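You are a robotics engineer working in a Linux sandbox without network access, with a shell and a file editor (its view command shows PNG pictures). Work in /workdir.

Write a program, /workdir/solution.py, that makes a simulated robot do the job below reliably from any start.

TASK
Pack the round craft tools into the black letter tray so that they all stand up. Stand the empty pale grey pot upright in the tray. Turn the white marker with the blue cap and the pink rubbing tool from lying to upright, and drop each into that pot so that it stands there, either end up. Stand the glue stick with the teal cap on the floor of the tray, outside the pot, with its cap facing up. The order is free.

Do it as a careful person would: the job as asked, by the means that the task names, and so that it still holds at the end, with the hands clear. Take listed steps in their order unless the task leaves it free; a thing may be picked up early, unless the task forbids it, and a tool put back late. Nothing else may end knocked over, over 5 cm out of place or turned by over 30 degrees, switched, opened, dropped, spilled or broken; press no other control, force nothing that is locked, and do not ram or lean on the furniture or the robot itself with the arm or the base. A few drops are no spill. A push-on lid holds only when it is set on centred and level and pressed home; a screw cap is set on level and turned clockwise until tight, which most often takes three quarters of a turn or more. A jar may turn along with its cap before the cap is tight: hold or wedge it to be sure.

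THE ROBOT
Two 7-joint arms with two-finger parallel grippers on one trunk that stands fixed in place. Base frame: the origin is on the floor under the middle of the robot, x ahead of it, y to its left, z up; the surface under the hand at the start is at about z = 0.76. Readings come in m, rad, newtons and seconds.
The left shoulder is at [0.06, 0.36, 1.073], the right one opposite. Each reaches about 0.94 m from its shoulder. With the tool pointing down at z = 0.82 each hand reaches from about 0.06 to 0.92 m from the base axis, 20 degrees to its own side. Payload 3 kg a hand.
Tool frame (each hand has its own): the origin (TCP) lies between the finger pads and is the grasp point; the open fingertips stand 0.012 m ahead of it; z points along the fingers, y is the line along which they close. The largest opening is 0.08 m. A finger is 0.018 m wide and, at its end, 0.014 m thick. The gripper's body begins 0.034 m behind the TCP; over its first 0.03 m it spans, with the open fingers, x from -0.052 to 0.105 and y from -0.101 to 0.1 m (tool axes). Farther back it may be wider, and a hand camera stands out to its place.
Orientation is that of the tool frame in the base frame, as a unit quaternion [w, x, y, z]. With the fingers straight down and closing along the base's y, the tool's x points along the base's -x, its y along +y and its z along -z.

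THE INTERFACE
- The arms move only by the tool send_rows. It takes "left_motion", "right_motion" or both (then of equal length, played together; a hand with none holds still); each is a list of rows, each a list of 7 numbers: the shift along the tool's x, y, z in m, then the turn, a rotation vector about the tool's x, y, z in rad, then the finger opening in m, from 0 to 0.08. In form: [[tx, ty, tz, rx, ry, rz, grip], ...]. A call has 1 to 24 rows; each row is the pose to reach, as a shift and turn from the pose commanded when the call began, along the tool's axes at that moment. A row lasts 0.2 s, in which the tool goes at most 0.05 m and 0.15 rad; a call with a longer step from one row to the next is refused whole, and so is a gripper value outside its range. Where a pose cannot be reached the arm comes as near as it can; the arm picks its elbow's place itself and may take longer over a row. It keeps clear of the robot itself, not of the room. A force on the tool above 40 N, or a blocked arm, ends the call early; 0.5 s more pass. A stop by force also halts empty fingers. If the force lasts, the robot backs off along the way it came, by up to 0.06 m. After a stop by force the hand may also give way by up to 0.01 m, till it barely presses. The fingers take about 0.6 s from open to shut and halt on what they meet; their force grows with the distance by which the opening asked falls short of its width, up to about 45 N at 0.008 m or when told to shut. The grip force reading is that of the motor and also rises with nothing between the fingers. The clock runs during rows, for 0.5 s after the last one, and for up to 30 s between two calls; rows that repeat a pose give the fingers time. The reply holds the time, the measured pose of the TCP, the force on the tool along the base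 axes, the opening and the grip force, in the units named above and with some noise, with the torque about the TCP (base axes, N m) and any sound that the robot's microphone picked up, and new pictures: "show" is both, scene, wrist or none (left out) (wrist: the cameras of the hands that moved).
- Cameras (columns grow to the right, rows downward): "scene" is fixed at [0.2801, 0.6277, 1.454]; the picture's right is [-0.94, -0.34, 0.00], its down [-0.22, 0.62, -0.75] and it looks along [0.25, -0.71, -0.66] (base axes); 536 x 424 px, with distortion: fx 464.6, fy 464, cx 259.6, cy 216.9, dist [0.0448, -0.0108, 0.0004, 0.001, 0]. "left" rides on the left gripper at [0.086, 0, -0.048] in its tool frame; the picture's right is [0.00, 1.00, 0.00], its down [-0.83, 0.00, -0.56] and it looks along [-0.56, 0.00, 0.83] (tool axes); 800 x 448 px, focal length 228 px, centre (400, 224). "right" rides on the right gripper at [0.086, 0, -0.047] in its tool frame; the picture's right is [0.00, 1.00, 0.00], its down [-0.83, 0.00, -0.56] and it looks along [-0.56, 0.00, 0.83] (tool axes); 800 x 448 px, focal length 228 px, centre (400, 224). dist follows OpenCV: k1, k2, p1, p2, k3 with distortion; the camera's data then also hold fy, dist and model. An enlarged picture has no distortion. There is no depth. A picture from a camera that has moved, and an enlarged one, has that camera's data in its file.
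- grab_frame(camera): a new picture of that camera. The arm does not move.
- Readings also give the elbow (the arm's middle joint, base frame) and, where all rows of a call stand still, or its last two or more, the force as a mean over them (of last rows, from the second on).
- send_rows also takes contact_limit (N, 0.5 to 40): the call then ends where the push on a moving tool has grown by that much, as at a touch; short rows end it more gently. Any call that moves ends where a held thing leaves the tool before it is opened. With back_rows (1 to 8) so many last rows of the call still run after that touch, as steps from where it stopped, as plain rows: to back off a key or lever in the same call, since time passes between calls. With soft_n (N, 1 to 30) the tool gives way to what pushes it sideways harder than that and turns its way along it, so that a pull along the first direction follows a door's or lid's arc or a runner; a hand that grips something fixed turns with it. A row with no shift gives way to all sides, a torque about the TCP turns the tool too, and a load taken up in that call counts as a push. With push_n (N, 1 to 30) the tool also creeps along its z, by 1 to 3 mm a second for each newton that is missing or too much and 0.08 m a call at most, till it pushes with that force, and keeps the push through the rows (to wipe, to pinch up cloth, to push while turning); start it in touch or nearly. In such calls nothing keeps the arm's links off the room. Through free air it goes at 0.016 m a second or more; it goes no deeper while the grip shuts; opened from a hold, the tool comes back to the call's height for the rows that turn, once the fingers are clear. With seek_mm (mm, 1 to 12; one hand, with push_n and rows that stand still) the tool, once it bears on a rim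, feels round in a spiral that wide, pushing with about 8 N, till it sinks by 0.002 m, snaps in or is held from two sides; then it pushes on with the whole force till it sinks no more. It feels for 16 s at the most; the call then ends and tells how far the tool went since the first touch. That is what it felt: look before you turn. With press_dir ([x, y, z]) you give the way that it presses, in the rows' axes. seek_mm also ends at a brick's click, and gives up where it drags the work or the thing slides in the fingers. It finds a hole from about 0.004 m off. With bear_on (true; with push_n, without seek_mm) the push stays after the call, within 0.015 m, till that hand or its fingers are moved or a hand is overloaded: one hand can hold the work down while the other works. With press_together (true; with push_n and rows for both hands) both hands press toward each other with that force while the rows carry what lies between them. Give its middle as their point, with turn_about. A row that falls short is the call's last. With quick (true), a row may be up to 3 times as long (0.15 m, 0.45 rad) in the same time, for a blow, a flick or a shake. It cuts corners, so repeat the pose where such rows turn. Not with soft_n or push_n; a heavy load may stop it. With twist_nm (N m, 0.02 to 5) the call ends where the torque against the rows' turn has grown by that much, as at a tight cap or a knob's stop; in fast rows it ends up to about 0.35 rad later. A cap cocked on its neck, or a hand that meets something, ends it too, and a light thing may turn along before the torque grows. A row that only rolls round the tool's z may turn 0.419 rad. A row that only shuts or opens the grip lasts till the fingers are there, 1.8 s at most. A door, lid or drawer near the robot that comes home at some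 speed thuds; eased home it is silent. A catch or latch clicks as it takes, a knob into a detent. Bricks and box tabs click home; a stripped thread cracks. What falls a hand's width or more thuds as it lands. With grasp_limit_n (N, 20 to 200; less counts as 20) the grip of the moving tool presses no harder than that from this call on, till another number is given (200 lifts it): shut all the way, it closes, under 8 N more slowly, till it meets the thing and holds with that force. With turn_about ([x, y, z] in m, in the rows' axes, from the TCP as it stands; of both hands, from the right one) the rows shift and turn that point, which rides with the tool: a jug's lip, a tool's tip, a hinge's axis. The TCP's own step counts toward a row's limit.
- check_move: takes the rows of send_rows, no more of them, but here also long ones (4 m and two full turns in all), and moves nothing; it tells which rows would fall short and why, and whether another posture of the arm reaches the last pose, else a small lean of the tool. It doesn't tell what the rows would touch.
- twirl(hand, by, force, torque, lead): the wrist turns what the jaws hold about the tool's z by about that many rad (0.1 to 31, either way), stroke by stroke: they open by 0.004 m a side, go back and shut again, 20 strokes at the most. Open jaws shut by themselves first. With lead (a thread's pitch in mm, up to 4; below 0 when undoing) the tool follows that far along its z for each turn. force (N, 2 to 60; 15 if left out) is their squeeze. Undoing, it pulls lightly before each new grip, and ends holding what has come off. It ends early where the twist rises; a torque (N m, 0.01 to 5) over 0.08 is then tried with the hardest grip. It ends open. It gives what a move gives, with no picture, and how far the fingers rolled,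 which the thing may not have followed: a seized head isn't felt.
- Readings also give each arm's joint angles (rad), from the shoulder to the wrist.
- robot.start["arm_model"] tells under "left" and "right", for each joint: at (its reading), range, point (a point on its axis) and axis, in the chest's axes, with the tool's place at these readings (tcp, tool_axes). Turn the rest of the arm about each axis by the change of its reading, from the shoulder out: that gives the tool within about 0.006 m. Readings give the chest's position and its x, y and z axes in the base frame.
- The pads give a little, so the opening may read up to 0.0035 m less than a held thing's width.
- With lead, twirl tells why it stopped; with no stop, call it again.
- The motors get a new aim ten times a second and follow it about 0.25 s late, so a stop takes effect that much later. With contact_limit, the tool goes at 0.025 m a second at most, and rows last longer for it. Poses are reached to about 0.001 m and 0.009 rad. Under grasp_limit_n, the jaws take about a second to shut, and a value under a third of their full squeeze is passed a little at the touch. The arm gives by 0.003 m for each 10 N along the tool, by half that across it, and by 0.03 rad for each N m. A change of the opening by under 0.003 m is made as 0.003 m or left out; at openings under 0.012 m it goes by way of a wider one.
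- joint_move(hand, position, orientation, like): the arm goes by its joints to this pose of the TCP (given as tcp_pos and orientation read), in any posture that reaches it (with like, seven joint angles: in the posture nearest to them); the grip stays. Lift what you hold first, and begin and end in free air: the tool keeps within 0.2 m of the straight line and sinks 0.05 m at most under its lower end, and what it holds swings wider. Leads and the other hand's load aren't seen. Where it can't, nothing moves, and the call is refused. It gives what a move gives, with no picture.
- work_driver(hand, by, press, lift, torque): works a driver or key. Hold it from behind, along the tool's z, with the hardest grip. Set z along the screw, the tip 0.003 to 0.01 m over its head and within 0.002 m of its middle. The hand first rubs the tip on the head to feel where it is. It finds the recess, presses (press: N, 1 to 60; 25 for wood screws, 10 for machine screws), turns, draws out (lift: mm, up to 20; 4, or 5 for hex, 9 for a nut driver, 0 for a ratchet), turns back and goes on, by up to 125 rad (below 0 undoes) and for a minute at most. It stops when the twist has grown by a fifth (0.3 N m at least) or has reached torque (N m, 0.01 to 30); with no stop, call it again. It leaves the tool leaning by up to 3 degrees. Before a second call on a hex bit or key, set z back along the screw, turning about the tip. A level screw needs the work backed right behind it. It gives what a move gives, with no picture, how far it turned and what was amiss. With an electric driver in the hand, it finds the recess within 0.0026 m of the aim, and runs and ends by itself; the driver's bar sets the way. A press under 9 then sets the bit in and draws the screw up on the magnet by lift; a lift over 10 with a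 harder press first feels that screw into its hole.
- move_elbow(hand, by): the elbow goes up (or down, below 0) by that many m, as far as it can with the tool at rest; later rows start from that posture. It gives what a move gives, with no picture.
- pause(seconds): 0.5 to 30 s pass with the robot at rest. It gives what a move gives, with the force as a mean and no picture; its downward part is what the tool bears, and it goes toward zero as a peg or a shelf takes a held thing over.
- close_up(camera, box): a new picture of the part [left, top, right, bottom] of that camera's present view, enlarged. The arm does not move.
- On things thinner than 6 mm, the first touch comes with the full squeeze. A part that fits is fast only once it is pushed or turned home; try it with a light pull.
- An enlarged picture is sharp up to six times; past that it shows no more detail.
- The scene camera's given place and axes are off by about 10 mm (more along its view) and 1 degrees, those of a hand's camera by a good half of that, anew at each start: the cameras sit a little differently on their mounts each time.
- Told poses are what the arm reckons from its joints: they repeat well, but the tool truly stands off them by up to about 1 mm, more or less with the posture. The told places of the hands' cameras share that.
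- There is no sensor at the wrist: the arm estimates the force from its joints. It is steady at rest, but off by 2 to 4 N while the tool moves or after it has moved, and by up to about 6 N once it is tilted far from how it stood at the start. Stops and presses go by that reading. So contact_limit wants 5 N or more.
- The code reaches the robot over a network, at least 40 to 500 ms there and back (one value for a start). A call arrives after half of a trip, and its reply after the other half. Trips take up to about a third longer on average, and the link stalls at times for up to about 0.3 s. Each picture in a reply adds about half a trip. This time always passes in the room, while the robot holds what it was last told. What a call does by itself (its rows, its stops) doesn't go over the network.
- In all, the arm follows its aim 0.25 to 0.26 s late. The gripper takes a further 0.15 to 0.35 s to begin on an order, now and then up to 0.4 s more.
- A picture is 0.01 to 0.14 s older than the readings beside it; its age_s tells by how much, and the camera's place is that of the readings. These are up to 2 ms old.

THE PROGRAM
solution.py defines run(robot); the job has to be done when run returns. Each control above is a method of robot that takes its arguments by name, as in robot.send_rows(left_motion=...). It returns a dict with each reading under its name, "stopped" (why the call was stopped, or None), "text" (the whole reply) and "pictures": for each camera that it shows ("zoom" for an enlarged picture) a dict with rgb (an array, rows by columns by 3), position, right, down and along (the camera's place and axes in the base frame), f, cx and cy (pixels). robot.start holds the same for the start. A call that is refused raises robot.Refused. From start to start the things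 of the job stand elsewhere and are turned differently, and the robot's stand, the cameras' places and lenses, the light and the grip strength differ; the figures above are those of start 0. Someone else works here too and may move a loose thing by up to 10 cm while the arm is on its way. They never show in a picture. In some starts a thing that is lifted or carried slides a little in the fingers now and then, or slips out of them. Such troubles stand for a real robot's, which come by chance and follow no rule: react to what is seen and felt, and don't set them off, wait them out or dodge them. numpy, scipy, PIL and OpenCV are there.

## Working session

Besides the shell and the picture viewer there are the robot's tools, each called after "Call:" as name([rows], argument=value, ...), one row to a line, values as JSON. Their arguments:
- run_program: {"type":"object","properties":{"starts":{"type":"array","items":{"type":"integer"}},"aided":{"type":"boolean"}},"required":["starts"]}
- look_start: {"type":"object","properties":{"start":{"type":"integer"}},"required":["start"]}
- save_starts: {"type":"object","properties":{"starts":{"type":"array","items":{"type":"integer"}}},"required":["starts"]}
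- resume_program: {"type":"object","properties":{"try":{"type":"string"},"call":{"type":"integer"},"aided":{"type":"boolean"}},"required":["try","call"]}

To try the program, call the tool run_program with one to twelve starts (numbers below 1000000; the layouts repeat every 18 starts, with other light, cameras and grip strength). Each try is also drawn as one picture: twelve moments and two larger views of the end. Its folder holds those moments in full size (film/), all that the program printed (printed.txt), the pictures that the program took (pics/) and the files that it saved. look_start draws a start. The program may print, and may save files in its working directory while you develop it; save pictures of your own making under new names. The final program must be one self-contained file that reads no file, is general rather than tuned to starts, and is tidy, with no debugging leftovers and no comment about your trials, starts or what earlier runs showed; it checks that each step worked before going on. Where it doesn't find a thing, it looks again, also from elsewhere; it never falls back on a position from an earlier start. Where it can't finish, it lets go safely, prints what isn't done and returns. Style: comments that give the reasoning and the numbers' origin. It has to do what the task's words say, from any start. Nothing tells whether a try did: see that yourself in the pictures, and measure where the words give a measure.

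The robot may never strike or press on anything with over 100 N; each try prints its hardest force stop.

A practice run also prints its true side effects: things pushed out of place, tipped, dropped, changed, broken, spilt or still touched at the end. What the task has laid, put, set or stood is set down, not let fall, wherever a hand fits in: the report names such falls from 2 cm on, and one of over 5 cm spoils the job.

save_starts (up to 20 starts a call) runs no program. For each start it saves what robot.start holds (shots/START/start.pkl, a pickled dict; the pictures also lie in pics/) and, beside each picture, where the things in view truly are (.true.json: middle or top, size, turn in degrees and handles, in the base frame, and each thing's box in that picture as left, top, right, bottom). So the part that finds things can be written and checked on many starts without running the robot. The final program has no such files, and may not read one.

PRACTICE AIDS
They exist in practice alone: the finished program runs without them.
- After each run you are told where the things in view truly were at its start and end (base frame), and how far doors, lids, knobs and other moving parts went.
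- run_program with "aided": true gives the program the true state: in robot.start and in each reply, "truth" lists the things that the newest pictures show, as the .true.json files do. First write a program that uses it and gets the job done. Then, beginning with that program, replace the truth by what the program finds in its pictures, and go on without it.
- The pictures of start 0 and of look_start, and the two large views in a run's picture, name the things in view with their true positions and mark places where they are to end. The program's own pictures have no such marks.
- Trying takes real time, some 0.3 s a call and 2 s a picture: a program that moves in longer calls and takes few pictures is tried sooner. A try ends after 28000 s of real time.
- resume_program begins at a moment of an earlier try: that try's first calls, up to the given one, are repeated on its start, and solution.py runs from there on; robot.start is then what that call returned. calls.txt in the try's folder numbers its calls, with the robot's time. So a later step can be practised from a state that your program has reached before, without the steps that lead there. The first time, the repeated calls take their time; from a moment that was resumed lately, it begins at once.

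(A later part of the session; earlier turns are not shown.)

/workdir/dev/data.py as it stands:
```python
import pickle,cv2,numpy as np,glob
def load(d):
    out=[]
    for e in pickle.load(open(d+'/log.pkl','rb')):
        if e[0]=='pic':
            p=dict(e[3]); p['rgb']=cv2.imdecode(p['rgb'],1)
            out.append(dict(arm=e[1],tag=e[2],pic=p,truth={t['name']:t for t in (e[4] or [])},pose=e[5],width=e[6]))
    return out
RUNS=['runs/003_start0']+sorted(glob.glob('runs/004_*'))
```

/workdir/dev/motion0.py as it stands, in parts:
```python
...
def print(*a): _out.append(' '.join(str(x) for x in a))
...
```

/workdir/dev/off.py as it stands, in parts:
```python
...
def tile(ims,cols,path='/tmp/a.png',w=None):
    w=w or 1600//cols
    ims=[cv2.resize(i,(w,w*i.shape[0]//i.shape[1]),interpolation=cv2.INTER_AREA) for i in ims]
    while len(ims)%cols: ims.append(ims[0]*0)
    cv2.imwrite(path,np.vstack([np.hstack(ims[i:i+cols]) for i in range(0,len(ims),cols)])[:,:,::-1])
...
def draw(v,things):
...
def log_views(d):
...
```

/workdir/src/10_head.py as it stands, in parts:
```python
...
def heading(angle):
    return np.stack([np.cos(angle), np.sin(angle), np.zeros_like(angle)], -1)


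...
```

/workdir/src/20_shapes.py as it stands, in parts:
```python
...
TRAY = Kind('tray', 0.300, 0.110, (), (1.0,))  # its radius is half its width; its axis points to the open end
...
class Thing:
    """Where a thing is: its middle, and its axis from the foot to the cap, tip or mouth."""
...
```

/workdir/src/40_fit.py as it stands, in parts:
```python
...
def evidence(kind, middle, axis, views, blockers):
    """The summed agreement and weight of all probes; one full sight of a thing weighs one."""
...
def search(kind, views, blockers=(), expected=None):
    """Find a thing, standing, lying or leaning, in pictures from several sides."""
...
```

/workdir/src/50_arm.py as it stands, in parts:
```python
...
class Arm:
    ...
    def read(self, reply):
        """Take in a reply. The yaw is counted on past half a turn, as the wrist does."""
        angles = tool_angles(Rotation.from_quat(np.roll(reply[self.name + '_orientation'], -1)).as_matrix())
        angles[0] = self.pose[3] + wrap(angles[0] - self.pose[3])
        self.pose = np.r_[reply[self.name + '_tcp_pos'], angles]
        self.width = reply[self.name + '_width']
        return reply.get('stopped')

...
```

```bash
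cd /workdir && python dev/brief.py runs/007_start23 2>/dev/null| cut -c1-150 | grep -A26 "DROPPED rub"; echo; python dev/brief.py runs/007_start24 2>/dev/null| cut -c1-150 | grep -A60 -m1 "DROPPED" | grep -v "track.*sc .2"
```

```text
 256.3 DROPPED rubbing tool
 273.7 NUDGE rubbing tool None
 273.7 ASIDE pot 1.1 s ('left', ([.518, -.172, .844, -. , . , .]), .03, .0)
 311.0 DELIVER aside True
 322.7 NUDGE rubbing tool ('right', ([.439, -.28 , .78 , 1.555, .3 , .]), ([.001, .064, -.]), np.False_)
 342.4 #58 track rub [.445 -.268 .768] tilt 88 yaw -180 sc .00 ERR [1 -7 -1] tilt 180 z [.764, .774]
 355.3 NUDGE rubbing tool ('right', ([.438, -.28 , .78 , 1.543, .3 , .]), ([.002, .064, -.]), np.False_)
 370.9 #65 track rub [.444 -.268 .769] tilt 90 yaw 179 sc .00 ERR [0 -7 0] tilt 180 z [.764, .774]
 384.2 NUDGE rubbing tool ('right', ([.438, -.28 , .781, 1.55 , .3 , .]), ([.001, .064, -.]), np.False_)
 398.2 #71 track rub [.445 -.269 .77] tilt 88 yaw -180 sc .54 ERR [1 -8 1] tilt 180 z [.764, .774]
 400.7 #72 track rub [.445 -.269 .77] tilt 88 yaw -180 sc .00 ERR [1 -8 1] tilt 180 z [.764, .774]
 414.3 NUDGE rubbing tool ('right', ([.438, -.28 , .78 , 1.546, .3 , .]), ([.002, .064, -.]), np.False_)
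 430.6 #79 track rub [.445 -.268 .769] tilt 88 yaw -180 sc .00 ERR [1 -7 0] tilt 180 z [.764, .774]
 445.5 NUDGE rubbing tool ('right', ([.438, -.28 , .781, 1.558, .3 , .]), ([.001, .064, -.]), np.False_)
 459.4 #85 track rub [.444 -.269 .77] tilt 89 yaw 180 sc .53 ERR [0 -8 1] tilt 180 z [.764, .774]
 461.9 #86 track rub [.444 -.269 .77] tilt 89 yaw 180 sc .00 ERR [0 -8 1] tilt 180 z [.764, .774]
 475.7 NUDGE rubbing tool ('right', ([.438, -.28 , .78 , 1.554, .3 , .]), ([.001, .064, -.]), np.False_)
 492.1 #93 track rub [.444 -.268 .769] tilt 90 yaw 179 sc .00 ERR [0 -7 0] tilt 180 z [.764, .774]
 506.3 NUDGE rubbing tool ('right', ([.438, -.28 , .781, 1.557, .3 , .]), ([.001, .064, -.]), np.False_)
 519.5 #99 track rub [.445 -.269 .769] tilt 89 yaw -180 sc .54 ERR [1 -8 0] tilt 180 z [.764, .774]
 522.0 #100 track rub [.445 -.269 .769] tilt 89 yaw -180 sc .00 ERR [1 -8 0] tilt 180 z [.764, .774]
 536.1 NUDGE rubbing tool ('right', ([.438, -.28 , .781, 1.559, .3 , .]), ([.001, .064, -.]), np.False_)
 550.3 #106 track rub [.445 -.269 .769] tilt 88 yaw -179 sc .54 ERR [1 -8 0] tilt 180 z [.764, .774]
 552.9 #107 track rub [.445 -.269 .769] tilt 88 yaw -179 sc .00 ERR [1 -8 0] tilt 180 z [.764, .774]
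 566.3 NUDGE rubbing tool ('right', ([.438, -.28 , .78 , 1.558, .3 , .]), ([.001, .064, -.]), np.False_)
 583.0 #114 track rub [.445 -.268 .769] tilt 89 yaw 180 sc .00 ERR [1 -7 0] tilt 180 z [.764, .774]
 596.8 NUDGE rubbing tool ('right', ([.438, -.281, .781, 1.552, .3 , .]), ([.001, .064, -.]), np.False_)

 221.1 DROPPED rubbing tool
 243.2 NUDGE rubbing tool None
 243.2 ASIDE pot 1.0 s ('left', ([.449, -.232, .845, -. , . , .]), .03, .0)
 285.8 DELIVER aside True
 302.3 #43 track tra [.417 -.321 .76] tilt 90 yaw 59 sc .58 ERR [2 6] tilt 0 z [.76, .825]
 302.3 ASIDE rubbing tool 1.7 s ('left', ([.354, -.334, .779, -.082, .353, .]), .045, .7)
 326.9 #47 inhand d [. . 6.] .21 rub [.329 -.332 .795] tilt 78 yaw -5 sc .46 ERR [-6 1 -9] tilt 90 z [.792, .816]
 330.2 STOP fell short short by [-.466 -.425 .069 2.835 -.209 -.003] {'step': .035} [-.4, -.9, -1.4] [.962, 1.239, .154, .555, .012, 1.667, .468]
 363.3 ASIDE rubbing tool 2.4 s ('right', ([.343, -.335, .779, -.075, .596, .]), .034, .23)
 387.5 #55 inhand d [-2. -. 4.] .29 rub [.333 -.335 .796] tilt 70 yaw -6 sc .37 ERR [-2 0 -9] tilt 91 z [.794, .816]
 412.2 ASIDE rubbing tool 2.4 s ('right', ([.342, -.337, .78 , -.088, .615, .]), .034, .23)
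 448.1 DELIVER aside True
 466.3 CHOOSE pot ('left', ([.551, .033, .841, -. , . , .]), .03, .0)
 524.7 CHOOSE rubbing tool ('right', ([.526, -.651, .775, -.008, .627, -.]), .034, .05)
 549.4 #81 inhand d [2. . 8.] .18 rub [.495 -.652 .788] tilt 78 yaw -0 sc .44 ERR [-9 0 -12] tilt 90 z [.789, .81]
 586.0 CHOOSE marker ('left', ([.452, .253, .773, -1.108, .644, .]), .042, .05)
 605.0 #88 track mar [.417 .285 .768] tilt 90 yaw -59 sc .05 ERR [-11 62 -1] tilt 0 z [.76, .778]
 605.0 PICK FAILED
 619.5 #92 track tra [.398 -.305 .76] tilt 90 yaw 50 sc .35 ERR [5 4] tilt 0 z [.76, .825]
 619.5 CHOOSE marker ('left', ([.447, .181, .775, -1.156, .643, .]), .042, .05)
 647.1 SLIP
 662.9 CHOOSE marker ('left', ([.446, .178, .775, -1.121, .637, .]), .042, .05)
 690.5 SLIP
 707.9 #107 track tra [.398 -.306 .76] tilt 90 yaw 50 sc .46 ERR [5 3] tilt 0 z [.76, .825]
 707.9 CHOOSE marker ('left', ([.445, .179, .773, -1.131, .646, .]), .042, .05)
 747.6 STOP fell short short by [.017 .192 -.001 -.987 .005 .012] {'step': .035} [-3.3, 1.3, -2.6] [1.958, .82, -.719, 1.801, 2.878, -.567, 1.66]
 763.3 DELIVER aside True
 781.8 CHOOSE marker ('right', ([.564, .04 , .774, .005, .64 , -.]), .042, .05)
 811.4 #120 inhand d [-8. -. 9.] .26 mar [.519 .04 .785] tilt 75 yaw 1 sc .36 ERR [-1 0 16] tilt 0 z [.76, .778]
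 813.2 SLIP
 830.4 CHOOSE marker ('right', ([.563, .042, .774, .04 , .641, .]), .042, .05)
 858.6 SLIP
 875.1 CHOOSE marker ('right', ([.492, -.006, .773, 2.939, .647, .]), .042, .05)
 900.0 #136 inhand d [-. . 8.] .13 mar [.542 -.017 .791] tilt 98 yaw -12 sc .46 ERR [3 0 1] tilt 36 z [.777, .804]
 920.3 DROPPED marker
 936.9 ASIDE marker 1.1 s ('right', ([.405, -.374, .785, 1.51 , .323, -.184]), .036, 1.65)
 967.4 SLIP
 985.1 ASIDE marker 1.8 s ('left', ([.372, -.355, .776, -4.525, -.013, -.]), .042, .75)
1018.6 #152 inhand d [25. -. -23.] .52 mar [.381 -.393 .826] tilt 119 yaw 101 sc nan ERR [6 -25 23] tilt 107 z [.787, .819]
1050.1 ASIDE marker 1.7 s ('right', ([.368, -.339, .777, 1.368, -.008, -.]), .053, .88)
1078.0 #160 inhand d [24. -. -28.] .45 mar [.355 -.394 .833] tilt 116 yaw 78 sc nan ERR [-4 -27 59] tilt 108 z [.761, .787]
1079.8 SLIP
1082.9 STOP stopped in row 5 (right hand): the force on the tool changed by as muc short by [. . .006 . . .003] {'step': .005, 'contact_limit': 6} [1.
1082.9 lower False 18.2
1099.8 ASIDE marker 2.1 s ('left', ([.354, -.365, .777, -1.74 , .012, .]), .042, 1.05)
1148.0 DELIVER aside True
1168.2 #173 track tra [.398 -.306 .76] tilt 90 yaw 51 sc .53 ERR [3 5] tilt 0 z [.76, .825]
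1168.2 CHOOSE marker ('left', ([.491, .018, .774, -2.879, .64 , .]), .042, .05)
1199.0 SLIP
1222.3 CHOOSE marker ('right', ([.56 , -.026, .774, .638, .643, -.]), .042, .05)
1248.2 SLIP
1266.0 CHOOSE marker ('right', ([.556, -.018, .773, .672, .646, .]), .042, .05)
1325.8 CHOOSE glue stick ('left', ([.307, .054, .844, -. , . , .]), .048, .0)
1356.6 #201 inhand d [. . 4.] .0 glu [.305 .054 .836] tilt 0 yaw -0 sc .28 ERR [-2 0 -3] tilt 1 z [.79, .887]
1359.3 SLIP
1373.8 CHOOSE glue stick ('left', ([.326, .045, .842, -. , . , .]), .048, .0)
1399.0 #209 inhand d [. . 4.] .0 glu [.325 .046 .834] tilt 0 yaw 90 sc .28 ERR [-1 0 -5] tilt 1 z [.79, .887]
1453.7 #218 search rub [.433 -.236 .82] tilt 178 yaw 120 sc .50 ERR [-7 9 -3] tilt 95 z [.763, .884] seen 2
```

```bash
cd /workdir && awk '$1>320 && $1<449' runs/007_start24/out.txt | sed 's/  */ /g' | grep -v -E "search|track rub|None$|done" | sed 's/stopped in row//; s/the force on the tool//' | cut -c1-190; python - <<'E'
import pickle,numpy as np
for d in ['24','26','23']:
    L=pickle.load(open(f'runs/007_start{d}/log.pkl','rb')); last=None
    for i,e in enumerate(L[:-1]):
        for t in e[4] or []:
            if t['name']=='letter tray':
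                c=np.array(t['centre'])
                if last is None or np.abs(c-last).max()>.003: print(d,i,e[2],c,t['yaw'],t['tilt']); last=c
print(L[-1][2]['arm_model']['left']['range'])
E
```

```text
 326.9 #47 inhand d [0. 0. 6.] 0.21 rub [ 0.329 -0.332 0.795] tilt 78 yaw -5 sc 0.46 ERR [-6 1 -9] tilt 90 z [0.792, 0.816]
 326.9 carry 38 top 0.874 goal [ 0.889 0.142 0.773 -3.403 0.562 0. ]
 330.2 STOP fell short short by [-0.466 -0.425 0.069 2.835 -0.209 -0.003] {'step': 0.035} [-0.4, -0.9, -1.4] [0.962, 1.239, 0.154, 0.555, 0.012, 1.667, 0.468]
 330.2 DELIVER aside False
 330.2 carry 9 top 0.875 goal [ 0.353 -0.334 0.778 -0.091 0.36 -0.006]
 341.6 STOP  10 (left hand):  changed by as muc short by [ 0. -0.001 0.01 0.002 -0.002 0. ] {'step': 0.0015, 'contact_limit': 5} [-2.0, -0.1, -0.6] 
 341.6 lower True 0.5
 363.3 #51 track tra [ 0.393 -0.31 0.76 ] tilt 90 yaw 50 sc 0.71 ERR [ 0 -1] tilt 0 z [0.76, 0.825]
 363.3 ASIDE rubbing tool 2.4 s ('right', array([ 0.343, -0.335, 0.779, -0.075, 0.596, 0. ]), 0.034, 0.23)
 387.5 #55 inhand d [-2. -0. 4.] 0.29 rub [ 0.333 -0.335 0.796] tilt 70 yaw -6 sc 0.37 ERR [-2 0 -9] tilt 91 z [0.794, 0.816]
 387.5 DELIVER aside False
 387.5 carry 2 top 0.827 goal [ 0.344 -0.336 0.779 -0.104 0.597 -0.005]
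 396.5 STOP  10 (right hand):  changed by as mu short by [ 0.001 -0. 0.01 0.002 0.009 0. ] {'step': 0.0015, 'contact_limit': 5} [1.7, -2.5, 2.0] 
 396.5 lower True 0.4
 412.2 ASIDE rubbing tool 2.4 s ('right', array([ 0.342, -0.337, 0.78 , -0.088, 0.615, 0. ]), 0.034, 0.23)
 436.0 #63 inhand d [-1. -0. -1.] 0.0 rub [ 0.332 -0.336 0.8 ] tilt 88 yaw -6 sc 0.42 ERR [-1 0 -5] tilt 90 z [0.794, 0.815]
 436.0 carry 20 top 0.861 goal [ 0.515 -0.65 0.774 0. 0.646 0. ]
 441.8 #64 inhand d [-1. -0. -1.] 0.0 rub [ 0.506 -0.65 0.797] tilt 90 yaw 0 sc 0.41 ERR [-1 0 -4] tilt 90 z [0.789, 0.814]
 448.1 STOP  9 (right hand):  changed by as muc short by [ 0.001 -0.001 0.012 0.003 -0.005 0.003] {'step': 0.0015, 'contact_limit': 5} [1.1, -1.5, 1.3] 
 448.1 lower True 1.9
 448.1 DELIVER aside True
24 5 sweep [ 0.415 -0.327  0.792] 149.0 0
24 47  [ 0.393 -0.309  0.792] 140.0 0
26 5 sweep [ 0.474 -0.325  0.792] 103.0 0
26 155 inspect [ 0.478 -0.329  0.792] 104.0 0
26 208 inspect [ 0.476 -0.37   0.792] 113.0 0
26 268 inspect [ 0.476 -0.373  0.792] 113.0 0
23 1 sweep [ 0.456 -0.209  0.792] 92.0 0
23 211  [ 0.459 -0.223  0.792] 97.0 0
[[-2.86234, 2.86234], [-1.72788, 1.72788], [-2.86234, 2.86234], [0.10472, 3.03687], [-2.86234, 2.86234], [-0.57596, 3.12414], [-3.64774, 2.07694]]
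```

```bash
cd /workdir && awk '$1>302 && $1<327' runs/007_start24/out.txt | sed 's/  */ /g' | grep -v search | cut -c1-170; grep -i -E "stop" runs/007_start24/out.txt | grep -v -E "changed by as|fell short|left the tool" | cut -c1-250; cat > /tmp/a.py <<'E'
exec(open('dev/off.py').read())
V=log_views('runs/007_start24')
tile([V[i].rgb for i in (43,44,46,47)],2,w=640)
E
python /tmp/a.py
```

```text
 302.3 #43 track tra [ 0.417 -0.321 0.76 ] tilt 90 yaw 59 sc 0.58 ERR [2 6] tilt 0 z [0.76, 0.825]
 302.3 done: []
 302.3 ASIDE rubbing tool 1.7 s ('left', array([ 0.354, -0.334, 0.779, -0.082, 0.353, 0. ]), 0.045, 0.7)
 313.2 #44 track rub [ 0.332 -0.341 0.771] tilt 90 yaw 19 sc 0.54 ERR [-2 -1 -4] tilt 90 z [0.764, 0.785]
 317.7 #45 track rub [ 0.335 -0.34 0.771] tilt 90 yaw 18 sc 0.57 ERR [ 1 0 -4] tilt 90 z [0.764, 0.785]
 320.8 #46 track rub [ 0.332 -0.341 0.771] tilt 90 yaw 18 sc 0.57 ERR [-2 -1 -4] tilt 90 z [0.764, 0.785]
 325.2 grip 0.0092 None
 326.9 #47 inhand d [0. 0. 6.] 0.21 rub [ 0.329 -0.332 0.795] tilt 78 yaw -5 sc 0.46 ERR [-6 1 -9] tilt 90 z [0.792, 0.816]
 326.9 carry 38 top 0.874 goal [ 0.889 0.142 0.773 -3.403 0.562 0. ]
 898.2   grip 0.0161 stopped in row 1 (right hand): the force on the tool passed its limit at 40 N (the readings are from after the stop); the commanded pose is now the measured one
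```

View /tmp/a.png

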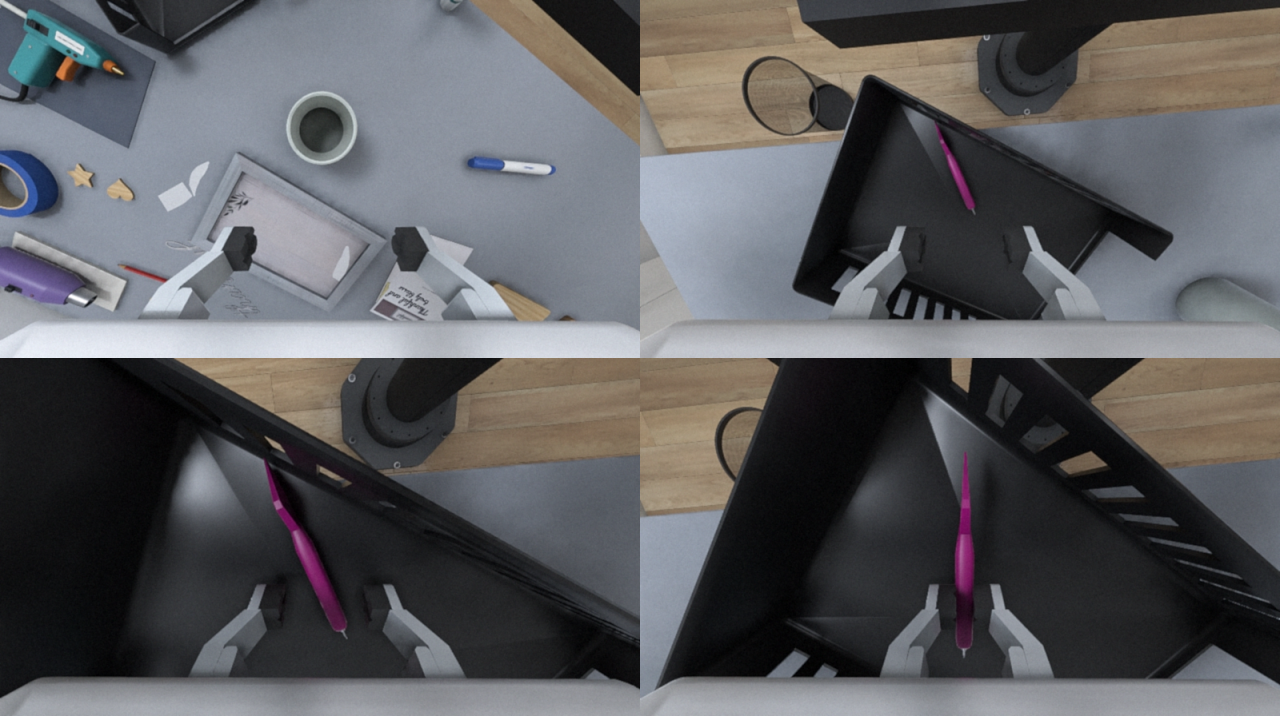

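```bash
cd /workdir && cat > dev/slips.py <<'E'
import sys,re,glob,collections
R=collections.defaultdict(list)
for d in sorted(sum([glob.glob(a) for a in sys.argv[1:]],[])):
    cur=None; row=[]
    for l in open(d+'/out.txt'):
        try: t=float(l.split()[0])
        except: continue
        m=re.search(r'(CHOOSE|ASIDE) (\w+).*array\(\[([^\]]*)\]',l)
        if m: kind=m.group(2)[0]; pitch=float(m.group(3).split(',')[4])
        m=re.search(r'  grip (0\.\d+)',l)
        if m and float(m.group(1))>.003: cur=[kind+('|' if abs(pitch)<.1 else '_'),t,float(m.group(1))]
        if cur and 'left the tool' in l: row.append(f'{cur[0]}S{t-cur[1]:.0f}'); R[cur[0]].append(round(t-cur[1])); cur=None
        if cur and re.search('lower True|DROPPED',l): row.append(cur[0]); R[cur[0]].append(None); cur=None
    print(d[5:],' '.join(row))
for k,v in R.items(): print(k,len(v),sorted(x for x in v if x is not None))
E
python dev/slips.py 'runs/006*' 'runs/007*'
```

```text
006_start18 p| r_ m_ m_ g|
006_start20 p| r_ m_ g|
006_start25 p| r_S4 r_ m_ g|S5 g_ g_ g_S6 g_ g_S1 g_ g_S4 g_
006_start27 p| r_ m_S4 m_ m_S2 m_S1 m_ g|
007_start19 p| p| r_ m_ m_ m_ m_ g|
007_start21 p| p| r_ m_ g|S6 g|
007_start22 p| r_ r_ r_ r_ r_ r_ r_ r_ r_ r_ r_ r_ r_ r_ r_ r_ m_ g| p| m|S4 p|
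007_start23 p| p| p| r_ p| p| m_ g| g_ g_ g|
007_start24 p| r_ r_ p| r_ r_ r_ p| r_ m_S4 m_S2 m_ m_S3 m_S5 m_ m_S5 m| m|S4 m| m_S5 m_S2 m_ g|S4 g|
007_start26 p| p| p| p| p| p| r_ m_ m_ m| m| m| m| m_ g| g|S2 p| p| p| p| p| p| p| p| p| p|
p| 35 []
r_ 31 [4]
m_ 29 [1, 2, 2, 2, 3, 4, 4, 5, 5, 5]
g| 14 [2, 4, 5, 6]
g_ 10 [1, 4, 6]
m| 8 [4, 4]
```

```bash
cd /workdir && python dev/brief.py runs/007_start26 2>/dev/null| grep -v "track.*sc .2" | sed 's/stopped in row//; s/the force on the tool changed by as muc//' | cut -c1-135 > /tmp/b.txt; wc -l /tmp/b.txt; sed -n '2,62p' /tmp/b.txt
```

```text
115 /tmp/b.txt
 41.1 CHOOSE pot ('right', ([.568, .104, .841, -. , . , .]), .03, .0)
 92.8 target None [.29] [.47]
 92.8 DELIVER final False
 108.6 DELIVER aside True
 125.9 CHOOSE pot ('right', ([.518, . , .842, -. , . , .]), .03, .0)
 159.6 target None [.29] [.47]
 159.6 DELIVER final False
 175.8 DELIVER aside True
 193.1 CHOOSE pot ('right', ([.52 , -.001, .842, -. , . , .]), .03, .0)
 225.8 target None [.3] [.49]
 225.8 DELIVER final False
 241.6 DELIVER aside True
 258.9 CHOOSE pot ('right', ([.519, -. , .841, -. , . , .]), .03, .0)
 293.0 target None [.29] [.47]
 293.0 DELIVER final False
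 309.3 DELIVER aside True
 327.5 CHOOSE pot ('right', ([.518, . , .842, -. , . , .]), .03, .0)
 362.6 target None [.28] [.48]
 362.6 DELIVER final False
 378.8 DELIVER aside True
 393.6 CHOOSE pot ('right', ([.519, -. , .841, -. , . , .]), .03, .0)
 425.5 #64 track tra [.546 -.306 .76] tilt 90 yaw 13 sc .31 ERR [72 19] tilt 0 z [.76, .825]
 425.5 target [.073 .02 .] [.65] [.46]
 449.4 CHOOSE rubbing tool ('left', ([.748, .068, .783, -2.458, .57 , -.]), .034, .05)
 516.8 CHOOSE marker ('left', ([.495, .254, .774, -2.001, .646, .]), .042, .05)
 561.4 STOP fell short short by [.026 .149 .032 -.538 .002 .01] {'step': .035} [-1.3, 3.5, -.7] [1.791, .791, -.682, 1.669, 2.876, -.56
 576.4 DELIVER aside True
 594.2 CHOOSE marker ('right', ([.423, .059, .775, 3.15 , .633, -.]), .042, .05)
 615.5 #89 track mar [.441 .047 .769] tilt 91 yaw 2 sc .06 ERR [9 26 0] tilt 18 z [.757, .78]
 615.5 PICK FAILED
 631.1 CHOOSE marker ('right', ([.384, .023, .774, 3.122, .642, -.]), .042, .05)
 672.5 DROPPED marker
 688.8 ASIDE marker 1.7 s ('left', ([.38 , -.318, .782, -2.149, .033, -.175]), .026, 1.24)
 723.5 #105 inhand d [27. -. -24.] .52 mar [.407 -.285 .831] tilt 122 yaw -130 sc nan ERR [19 20 27] tilt 56 z [.79, .818]
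 753.1 ASIDE marker 2.0 s ('left', ([.38 , -.319, .783, -2.162, -.002, -.175]), .042, .92)
 787.7 #113 inhand d [27. . -25.] .54 mar [.409 -.285 .83] tilt 121 yaw -131 sc nan ERR [21 20 26] tilt 55 z [.79, .818]
 817.5 ASIDE marker 1.7 s ('left', ([.38 , -.317, .782, -2.172, -.016, -.175]), .026, 1.24)
 850.9 #121 inhand d [27. . -25.] .53 mar [.409 -.283 .829] tilt 119 yaw -130 sc nan ERR [21 21 25] tilt 56 z [.79, .818]
 882.4 ASIDE marker 1.6 s ('left', ([.39 , -.301, .78 , -2.179, .016, -.175]), .026, 1.54)
 923.9 #130 inhand d [-4. . -1.] .09 mar [.553 .019 .8] tilt 85 yaw 0 sc .38 ERR [1 0 1] tilt 46 z [.785, .814]
 930.4 DELIVER aside True
 948.1 CHOOSE marker ('right', ([.594, .02 , .775, .003, .634, -.]), .042, .05)
1016.3 CHOOSE glue stick ('left', ([.411, -.142, .841, -. , . , .]), .048, .0)
1056.7 DROPPED glue stick
1077.2 ASIDE glue stick 3.2 s ('right', ([.462, -.361, .781, .66 , .044, -.175]), .048, .92)
1105.9 SLIP
1125.5 #158 search glu [.494 -.402 .781] tilt 91 yaw -141 sc .72 ERR [-1 -2 5] tilt 90 z [.759, .793] seen 4
1125.5 ASIDE glue stick 1.6 s ('right', ([.496, -.4 , .788, 1.489, -.019, -.175]), .064, 2.04)
1138.8 #159 track glu [.495 -.402 .781] tilt 91 yaw -142 sc .47 ERR [0 -2 5] tilt 90 z [.759, .793]
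1143.4 PICK FAILED
1160.7 ASIDE glue stick 1.5 s ('right', ([.496, -.4 , .787, 1.482, .027, -.175]), .064, 2.04)
1178.0 PICK FAILED
1195.0 ASIDE glue stick 1.5 s ('right', ([.496, -.4 , .786, 1.483, .035, -.175]), .064, 2.04)
1213.5 PICK FAILED
1228.7 #176 search glu [.494 -.402 .781] tilt 90 yaw -141 sc .72 ERR [-1 -2 5] tilt 90 z [.759, .793] seen 4
1228.7 ASIDE glue stick 1.5 s ('right', ([.496, -.4 , .788, 1.483, -.008, -.175]), .064, 2.04)
1241.9 #177 track glu [.494 -.402 .781] tilt 90 yaw -141 sc .48 ERR [-1 -2 5] tilt 90 z [.759, .793]
1246.5 PICK FAILED
1263.4 ASIDE glue stick 1.5 s ('right', ([.497, -.4 , .787, 1.485, .021, -.175]), .064, 2.04)
1282.1 PICK FAILED
1299.6 ASIDE glue stick 1.6 s ('right', ([.496, -.4 , .786, 1.491, .088, -.175]), .064, 2.04)
```

```bash
cd /workdir && awk '$1>1140 && $1<1146' runs/007_start26/out.txt | sed 's/  */ /g' | cut -c1-200; sed -n '70,115p' /tmp/b.txt | grep -v -E "PICK FAILED|DELIVER|target None|CHOOSE pot" | head -20; grep -m3 -E "search tra|track tra" runs/007_start26/out.txt| sed 's/  */ /g'; cat > /tmp/a.py <<'E'
exec(open('dev/off.py').read())
V=log_views('runs/007_start26')
t=V[5].truth['letter tray']; tr=Thing(TRAY,np.r_[t['centre'][:2],.76],heading(np.radians(t['yaw']-90)))
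tile([draw(V[14],[tr]),V[161].rgb],2,w=700)
print(evidence(TRAY,tr.middle,tr.axis,[V[14]],()))
E
python /tmp/a.py
```

```text
1143.4 #160 track glu [ 0.492 -0.407 0.781] tilt 91 yaw -141 sc 0.20 ERR [-3 -7 5] tilt 90 z [0.759, 0.793]
1143.4 PICK FAILED
1445.5 NUDGE glue stick ('right', ([.474, -.466, .805, -1.172, . , .]), ([-.011, .026, -.]), np.True_)
1486.8 NUDGE glue stick ('right', ([.488, -.46 , .783, 1.974, .3 , .]), ([-.025, .059, -.]), np.False_)
1507.1 #221 track glu [.456 -.439 .779] tilt 89 yaw -159 sc .05 ERR [-17 3 2] tilt 90 z [.76, .793]
1524.0 NUDGE glue stick ('right', ([.488, -.459, .784, 1.952, .3 , .]), ([-.024, .059, -.]), np.False_)
1544.7 #228 track glu [.463 -.439 .779] tilt 92 yaw -155 sc .03 ERR [-10 3 2] tilt 90 z [.76, .793]
1562.3 ASIDE glue stick 1.0 s ('right', ([.501, -.431, .79 , 1.148, .32 , -.184]), .064, 1.6)
1579.8 STOP  4 (right hand):  short by [.001 -. .031 -.003 .005 -.003] {'step': .005, 'contact_limit': 8} [-2.3, -1.4
1595.1 NUDGE glue stick ('right', ([.489, -.46 , .783, 1.979, .3 , .]), ([-.025, .059, -.]), np.False_)
1616.4 #241 track glu [.474 -.43 .779] tilt 89 yaw -156 sc .03 ERR [1 12 2] tilt 90 z [.76, .793]
1632.8 ASIDE glue stick 1.1 s ('right', ([.502, -.431, .79 , 1.147, .314, -.184]), .064, 1.6)
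1650.7 STOP  4 (right hand):  short by [-. . .03 -.009 .006 -.013] {'step': .005, 'contact_limit': 8} [-3.1, -2.5, -.
1665.8 NUDGE glue stick ('right', ([.489, -.46 , .784, 1.982, .3 , .]), ([-.026, .059, -.]), np.False_)
1687.2 #254 track glu [.459 -.446 .78] tilt 91 yaw -159 sc .05 ERR [-14 -4 4] tilt 90 z [.76, .793]
1705.7 NUDGE glue stick ('right', ([.487, -.459, .784, 1.94 , .3 , .]), ([-.023, .06 , -.]), np.False_)
1727.8 #261 track glu [.465 -.442 .779] tilt 91 yaw -162 sc .04 ERR [-8 0 3] tilt 90 z [.76, .793]
1745.5 ASIDE glue stick 1.0 s ('right', ([.502, -.43 , .789, 1.145, .318, -.184]), .064, 1.6)
1764.2 STOP  5 (right hand):  short by [. -.001 .028 -.007 .001 -.007] {'step': .005, 'contact_limit': 8} [-1.7, -2.8
1779.4 NUDGE glue stick ('right', ([.489, -.462, .784, 1.986, .3 , .]), ([-.026, .059, -.]), np.False_)
1800.8 #274 track glu [.456 -.441 .78] tilt 91 yaw -142 sc .02 ERR [-17 3 3] tilt 90 z [.76, .793]
1817.7 ASIDE pot .6 s ('right', ([.519, .039, .849, .873, . , .]), .04, .4)
 41.1 #9 search tra [ 0.473 -0.326 0.76 ] tilt 90 yaw 14 sc 0.61 ERR [-1 -1] tilt 0 z [0.76, 0.825] seen False
 92.8 #14 track tra [ 0.5 -0.318 0.76 ] tilt 90 yaw 12 sc 0.18 ERR [26 7] tilt 0 z [0.76, 0.825]
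 125.9 #19 track tra [ 0.425 -0.352 0.76 ] tilt 90 yaw -22 sc 0.02 ERR [-49 -27] tilt 0 z [0.76, 0.825]
(array([0.132]), array([0.459]))
```

View /tmp/a.png

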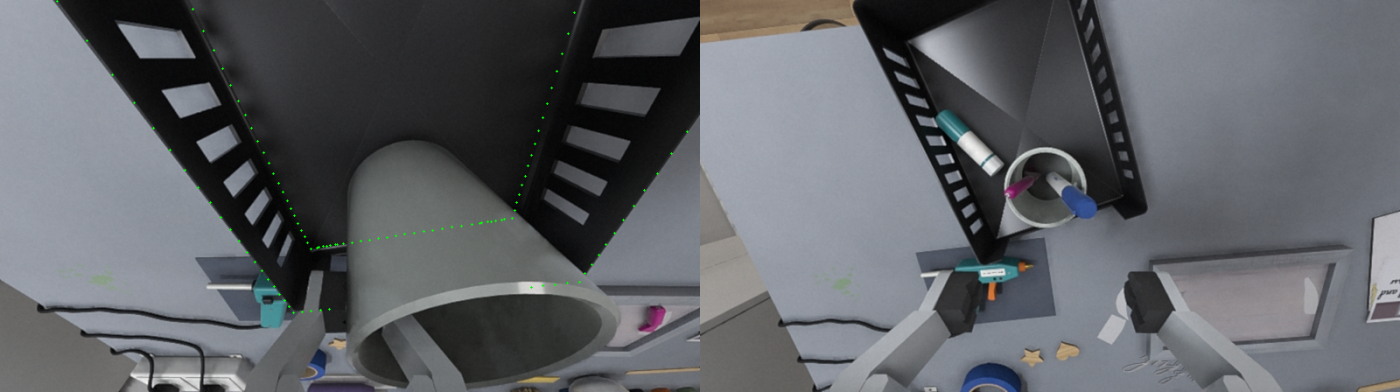

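```bash
cd /workdir && awk '$1>1372 && $1<1446' runs/007_start26/out.txt | sed 's/  */ /g' | grep -v -E "done|None$|search (pot|rub|mar)"| sed 's/stopped in row//; s/the force on the tool changed by as muc//' | cut -c1-170; grep -E "track tra" runs/007_start26/out.txt | awk '$1>1446 && $1<1700' | sed 's/  */ /g' | head -3;  awk '$1>1445 && $1<1487' runs/007_start26/out.txt | sed 's/  */ /g' | grep glu | cut -c1-150;
```

```text
1377.5 #200 inhand d [0. 0. 0.] 0.0 pot [0.552 0.015 0.838] tilt 0 yaw -79 sc 0.28 ERR [ 2 -2 1] tilt 1 z [0.789, 0.885]
1384.1 STOP  11 (right hand): the force on the tool changed by as mu short by [ 0. 0. 0.011 0.004 0.001 -0.002] {'step': 0.0015, 'contact_limit': 5} [-2.3, -2.6, -3.5] 
1384.1 lower True 1.1
1384.1 DELIVER aside True
1401.8 #204 track tra [ 0.478 -0.33 0.76 ] tilt 90 yaw 15 sc 0.58 ERR [ 1 -1] tilt 0 z [0.76, 0.825]
1401.8 ASIDE glue stick 2.1 s ('right', array([ 0.521, -0.383, 0.788, 1.331, 0.663, -0.222]), 0.064, 1.39)
1415.7 #205 track glu [ 0.496 -0.403 0.779] tilt 88 yaw -142 sc 0.58 ERR [-1 -2 3] tilt 90 z [0.76, 0.793]
1420.3 #206 track glu [ 0.496 -0.402 0.779] tilt 88 yaw -142 sc 0.55 ERR [-1 -1 3] tilt 90 z [0.76, 0.793]
1423.6 #207 track glu [ 0.497 -0.401 0.779] tilt 88 yaw -143 sc 0.52 ERR [0 0 3] tilt 90 z [0.76, 0.793]
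1430.6 PICK FAILED
1445.5 #211 track tra [ 0.475 -0.37 0.76 ] tilt 90 yaw 23 sc 0.66 ERR [-1 0] tilt 0 z [0.76, 0.825]
1445.5 #211 search glu [ 0.477 -0.459 0.778] tilt 86 yaw -157 sc 0.72 ERR [-2 -2 2] tilt 90 z [0.761, 0.791] seen 4
1445.5 NUDGE glue stick ('right', array([ 0.474, -0.466, 0.805, -1.172, 0. , 0. ]), array([-0.011, 0.026, -0. ]), np.True_)
1445.5 #211 search glu [ 0.477 -0.459 0.778] tilt 86 yaw -157 sc 0.72 ERR [-2 -2 2] tilt 90 z [0.761, 0.791] seen 4
1445.5 CHOOSE glue stick 0.0 s None
1445.5 ASIDE glue stick 0.7 s None
1445.5 NUDGE glue stick ('right', array([ 0.474, -0.466, 0.805, -1.172, 0. , 0. ]), array([-0.011, 0.026, -0. ]), np.True_)
1457.1 #212 track glu [ 0.476 -0.457 0.778] tilt 86 yaw -161 sc 0.57 ERR [-3 0 2] tilt 90 z [0.761, 0.791]
1461.7 #213 track glu [ 0.477 -0.457 0.778] tilt 86 yaw -160 sc 0.56 ERR [-2 0 2] tilt 90 z [0.761, 0.791]
1465.0 #214 track glu [ 0.477 -0.457 0.778] tilt 86 yaw -161 sc 0.50 ERR [-2 0 2] tilt 90 z [0.761, 0.791]
1486.8 #218 search glu [ 0.471 -0.444 0.779] tilt 89 yaw -157 sc 0.74 ERR [-2 -2 2] tilt 90 z [0.76, 0.793] seen 4
1486.8 CHOOSE glue stick 0.0 s None
1486.8 ASIDE glue stick 0.7 s None
1486.8 NUDGE glue stick ('right', array([ 0.488, -0.46 , 0.783, 1.974, 0.3 , 0. ]), array([-0.025, 0.059, -0. ]), np.False_)
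```

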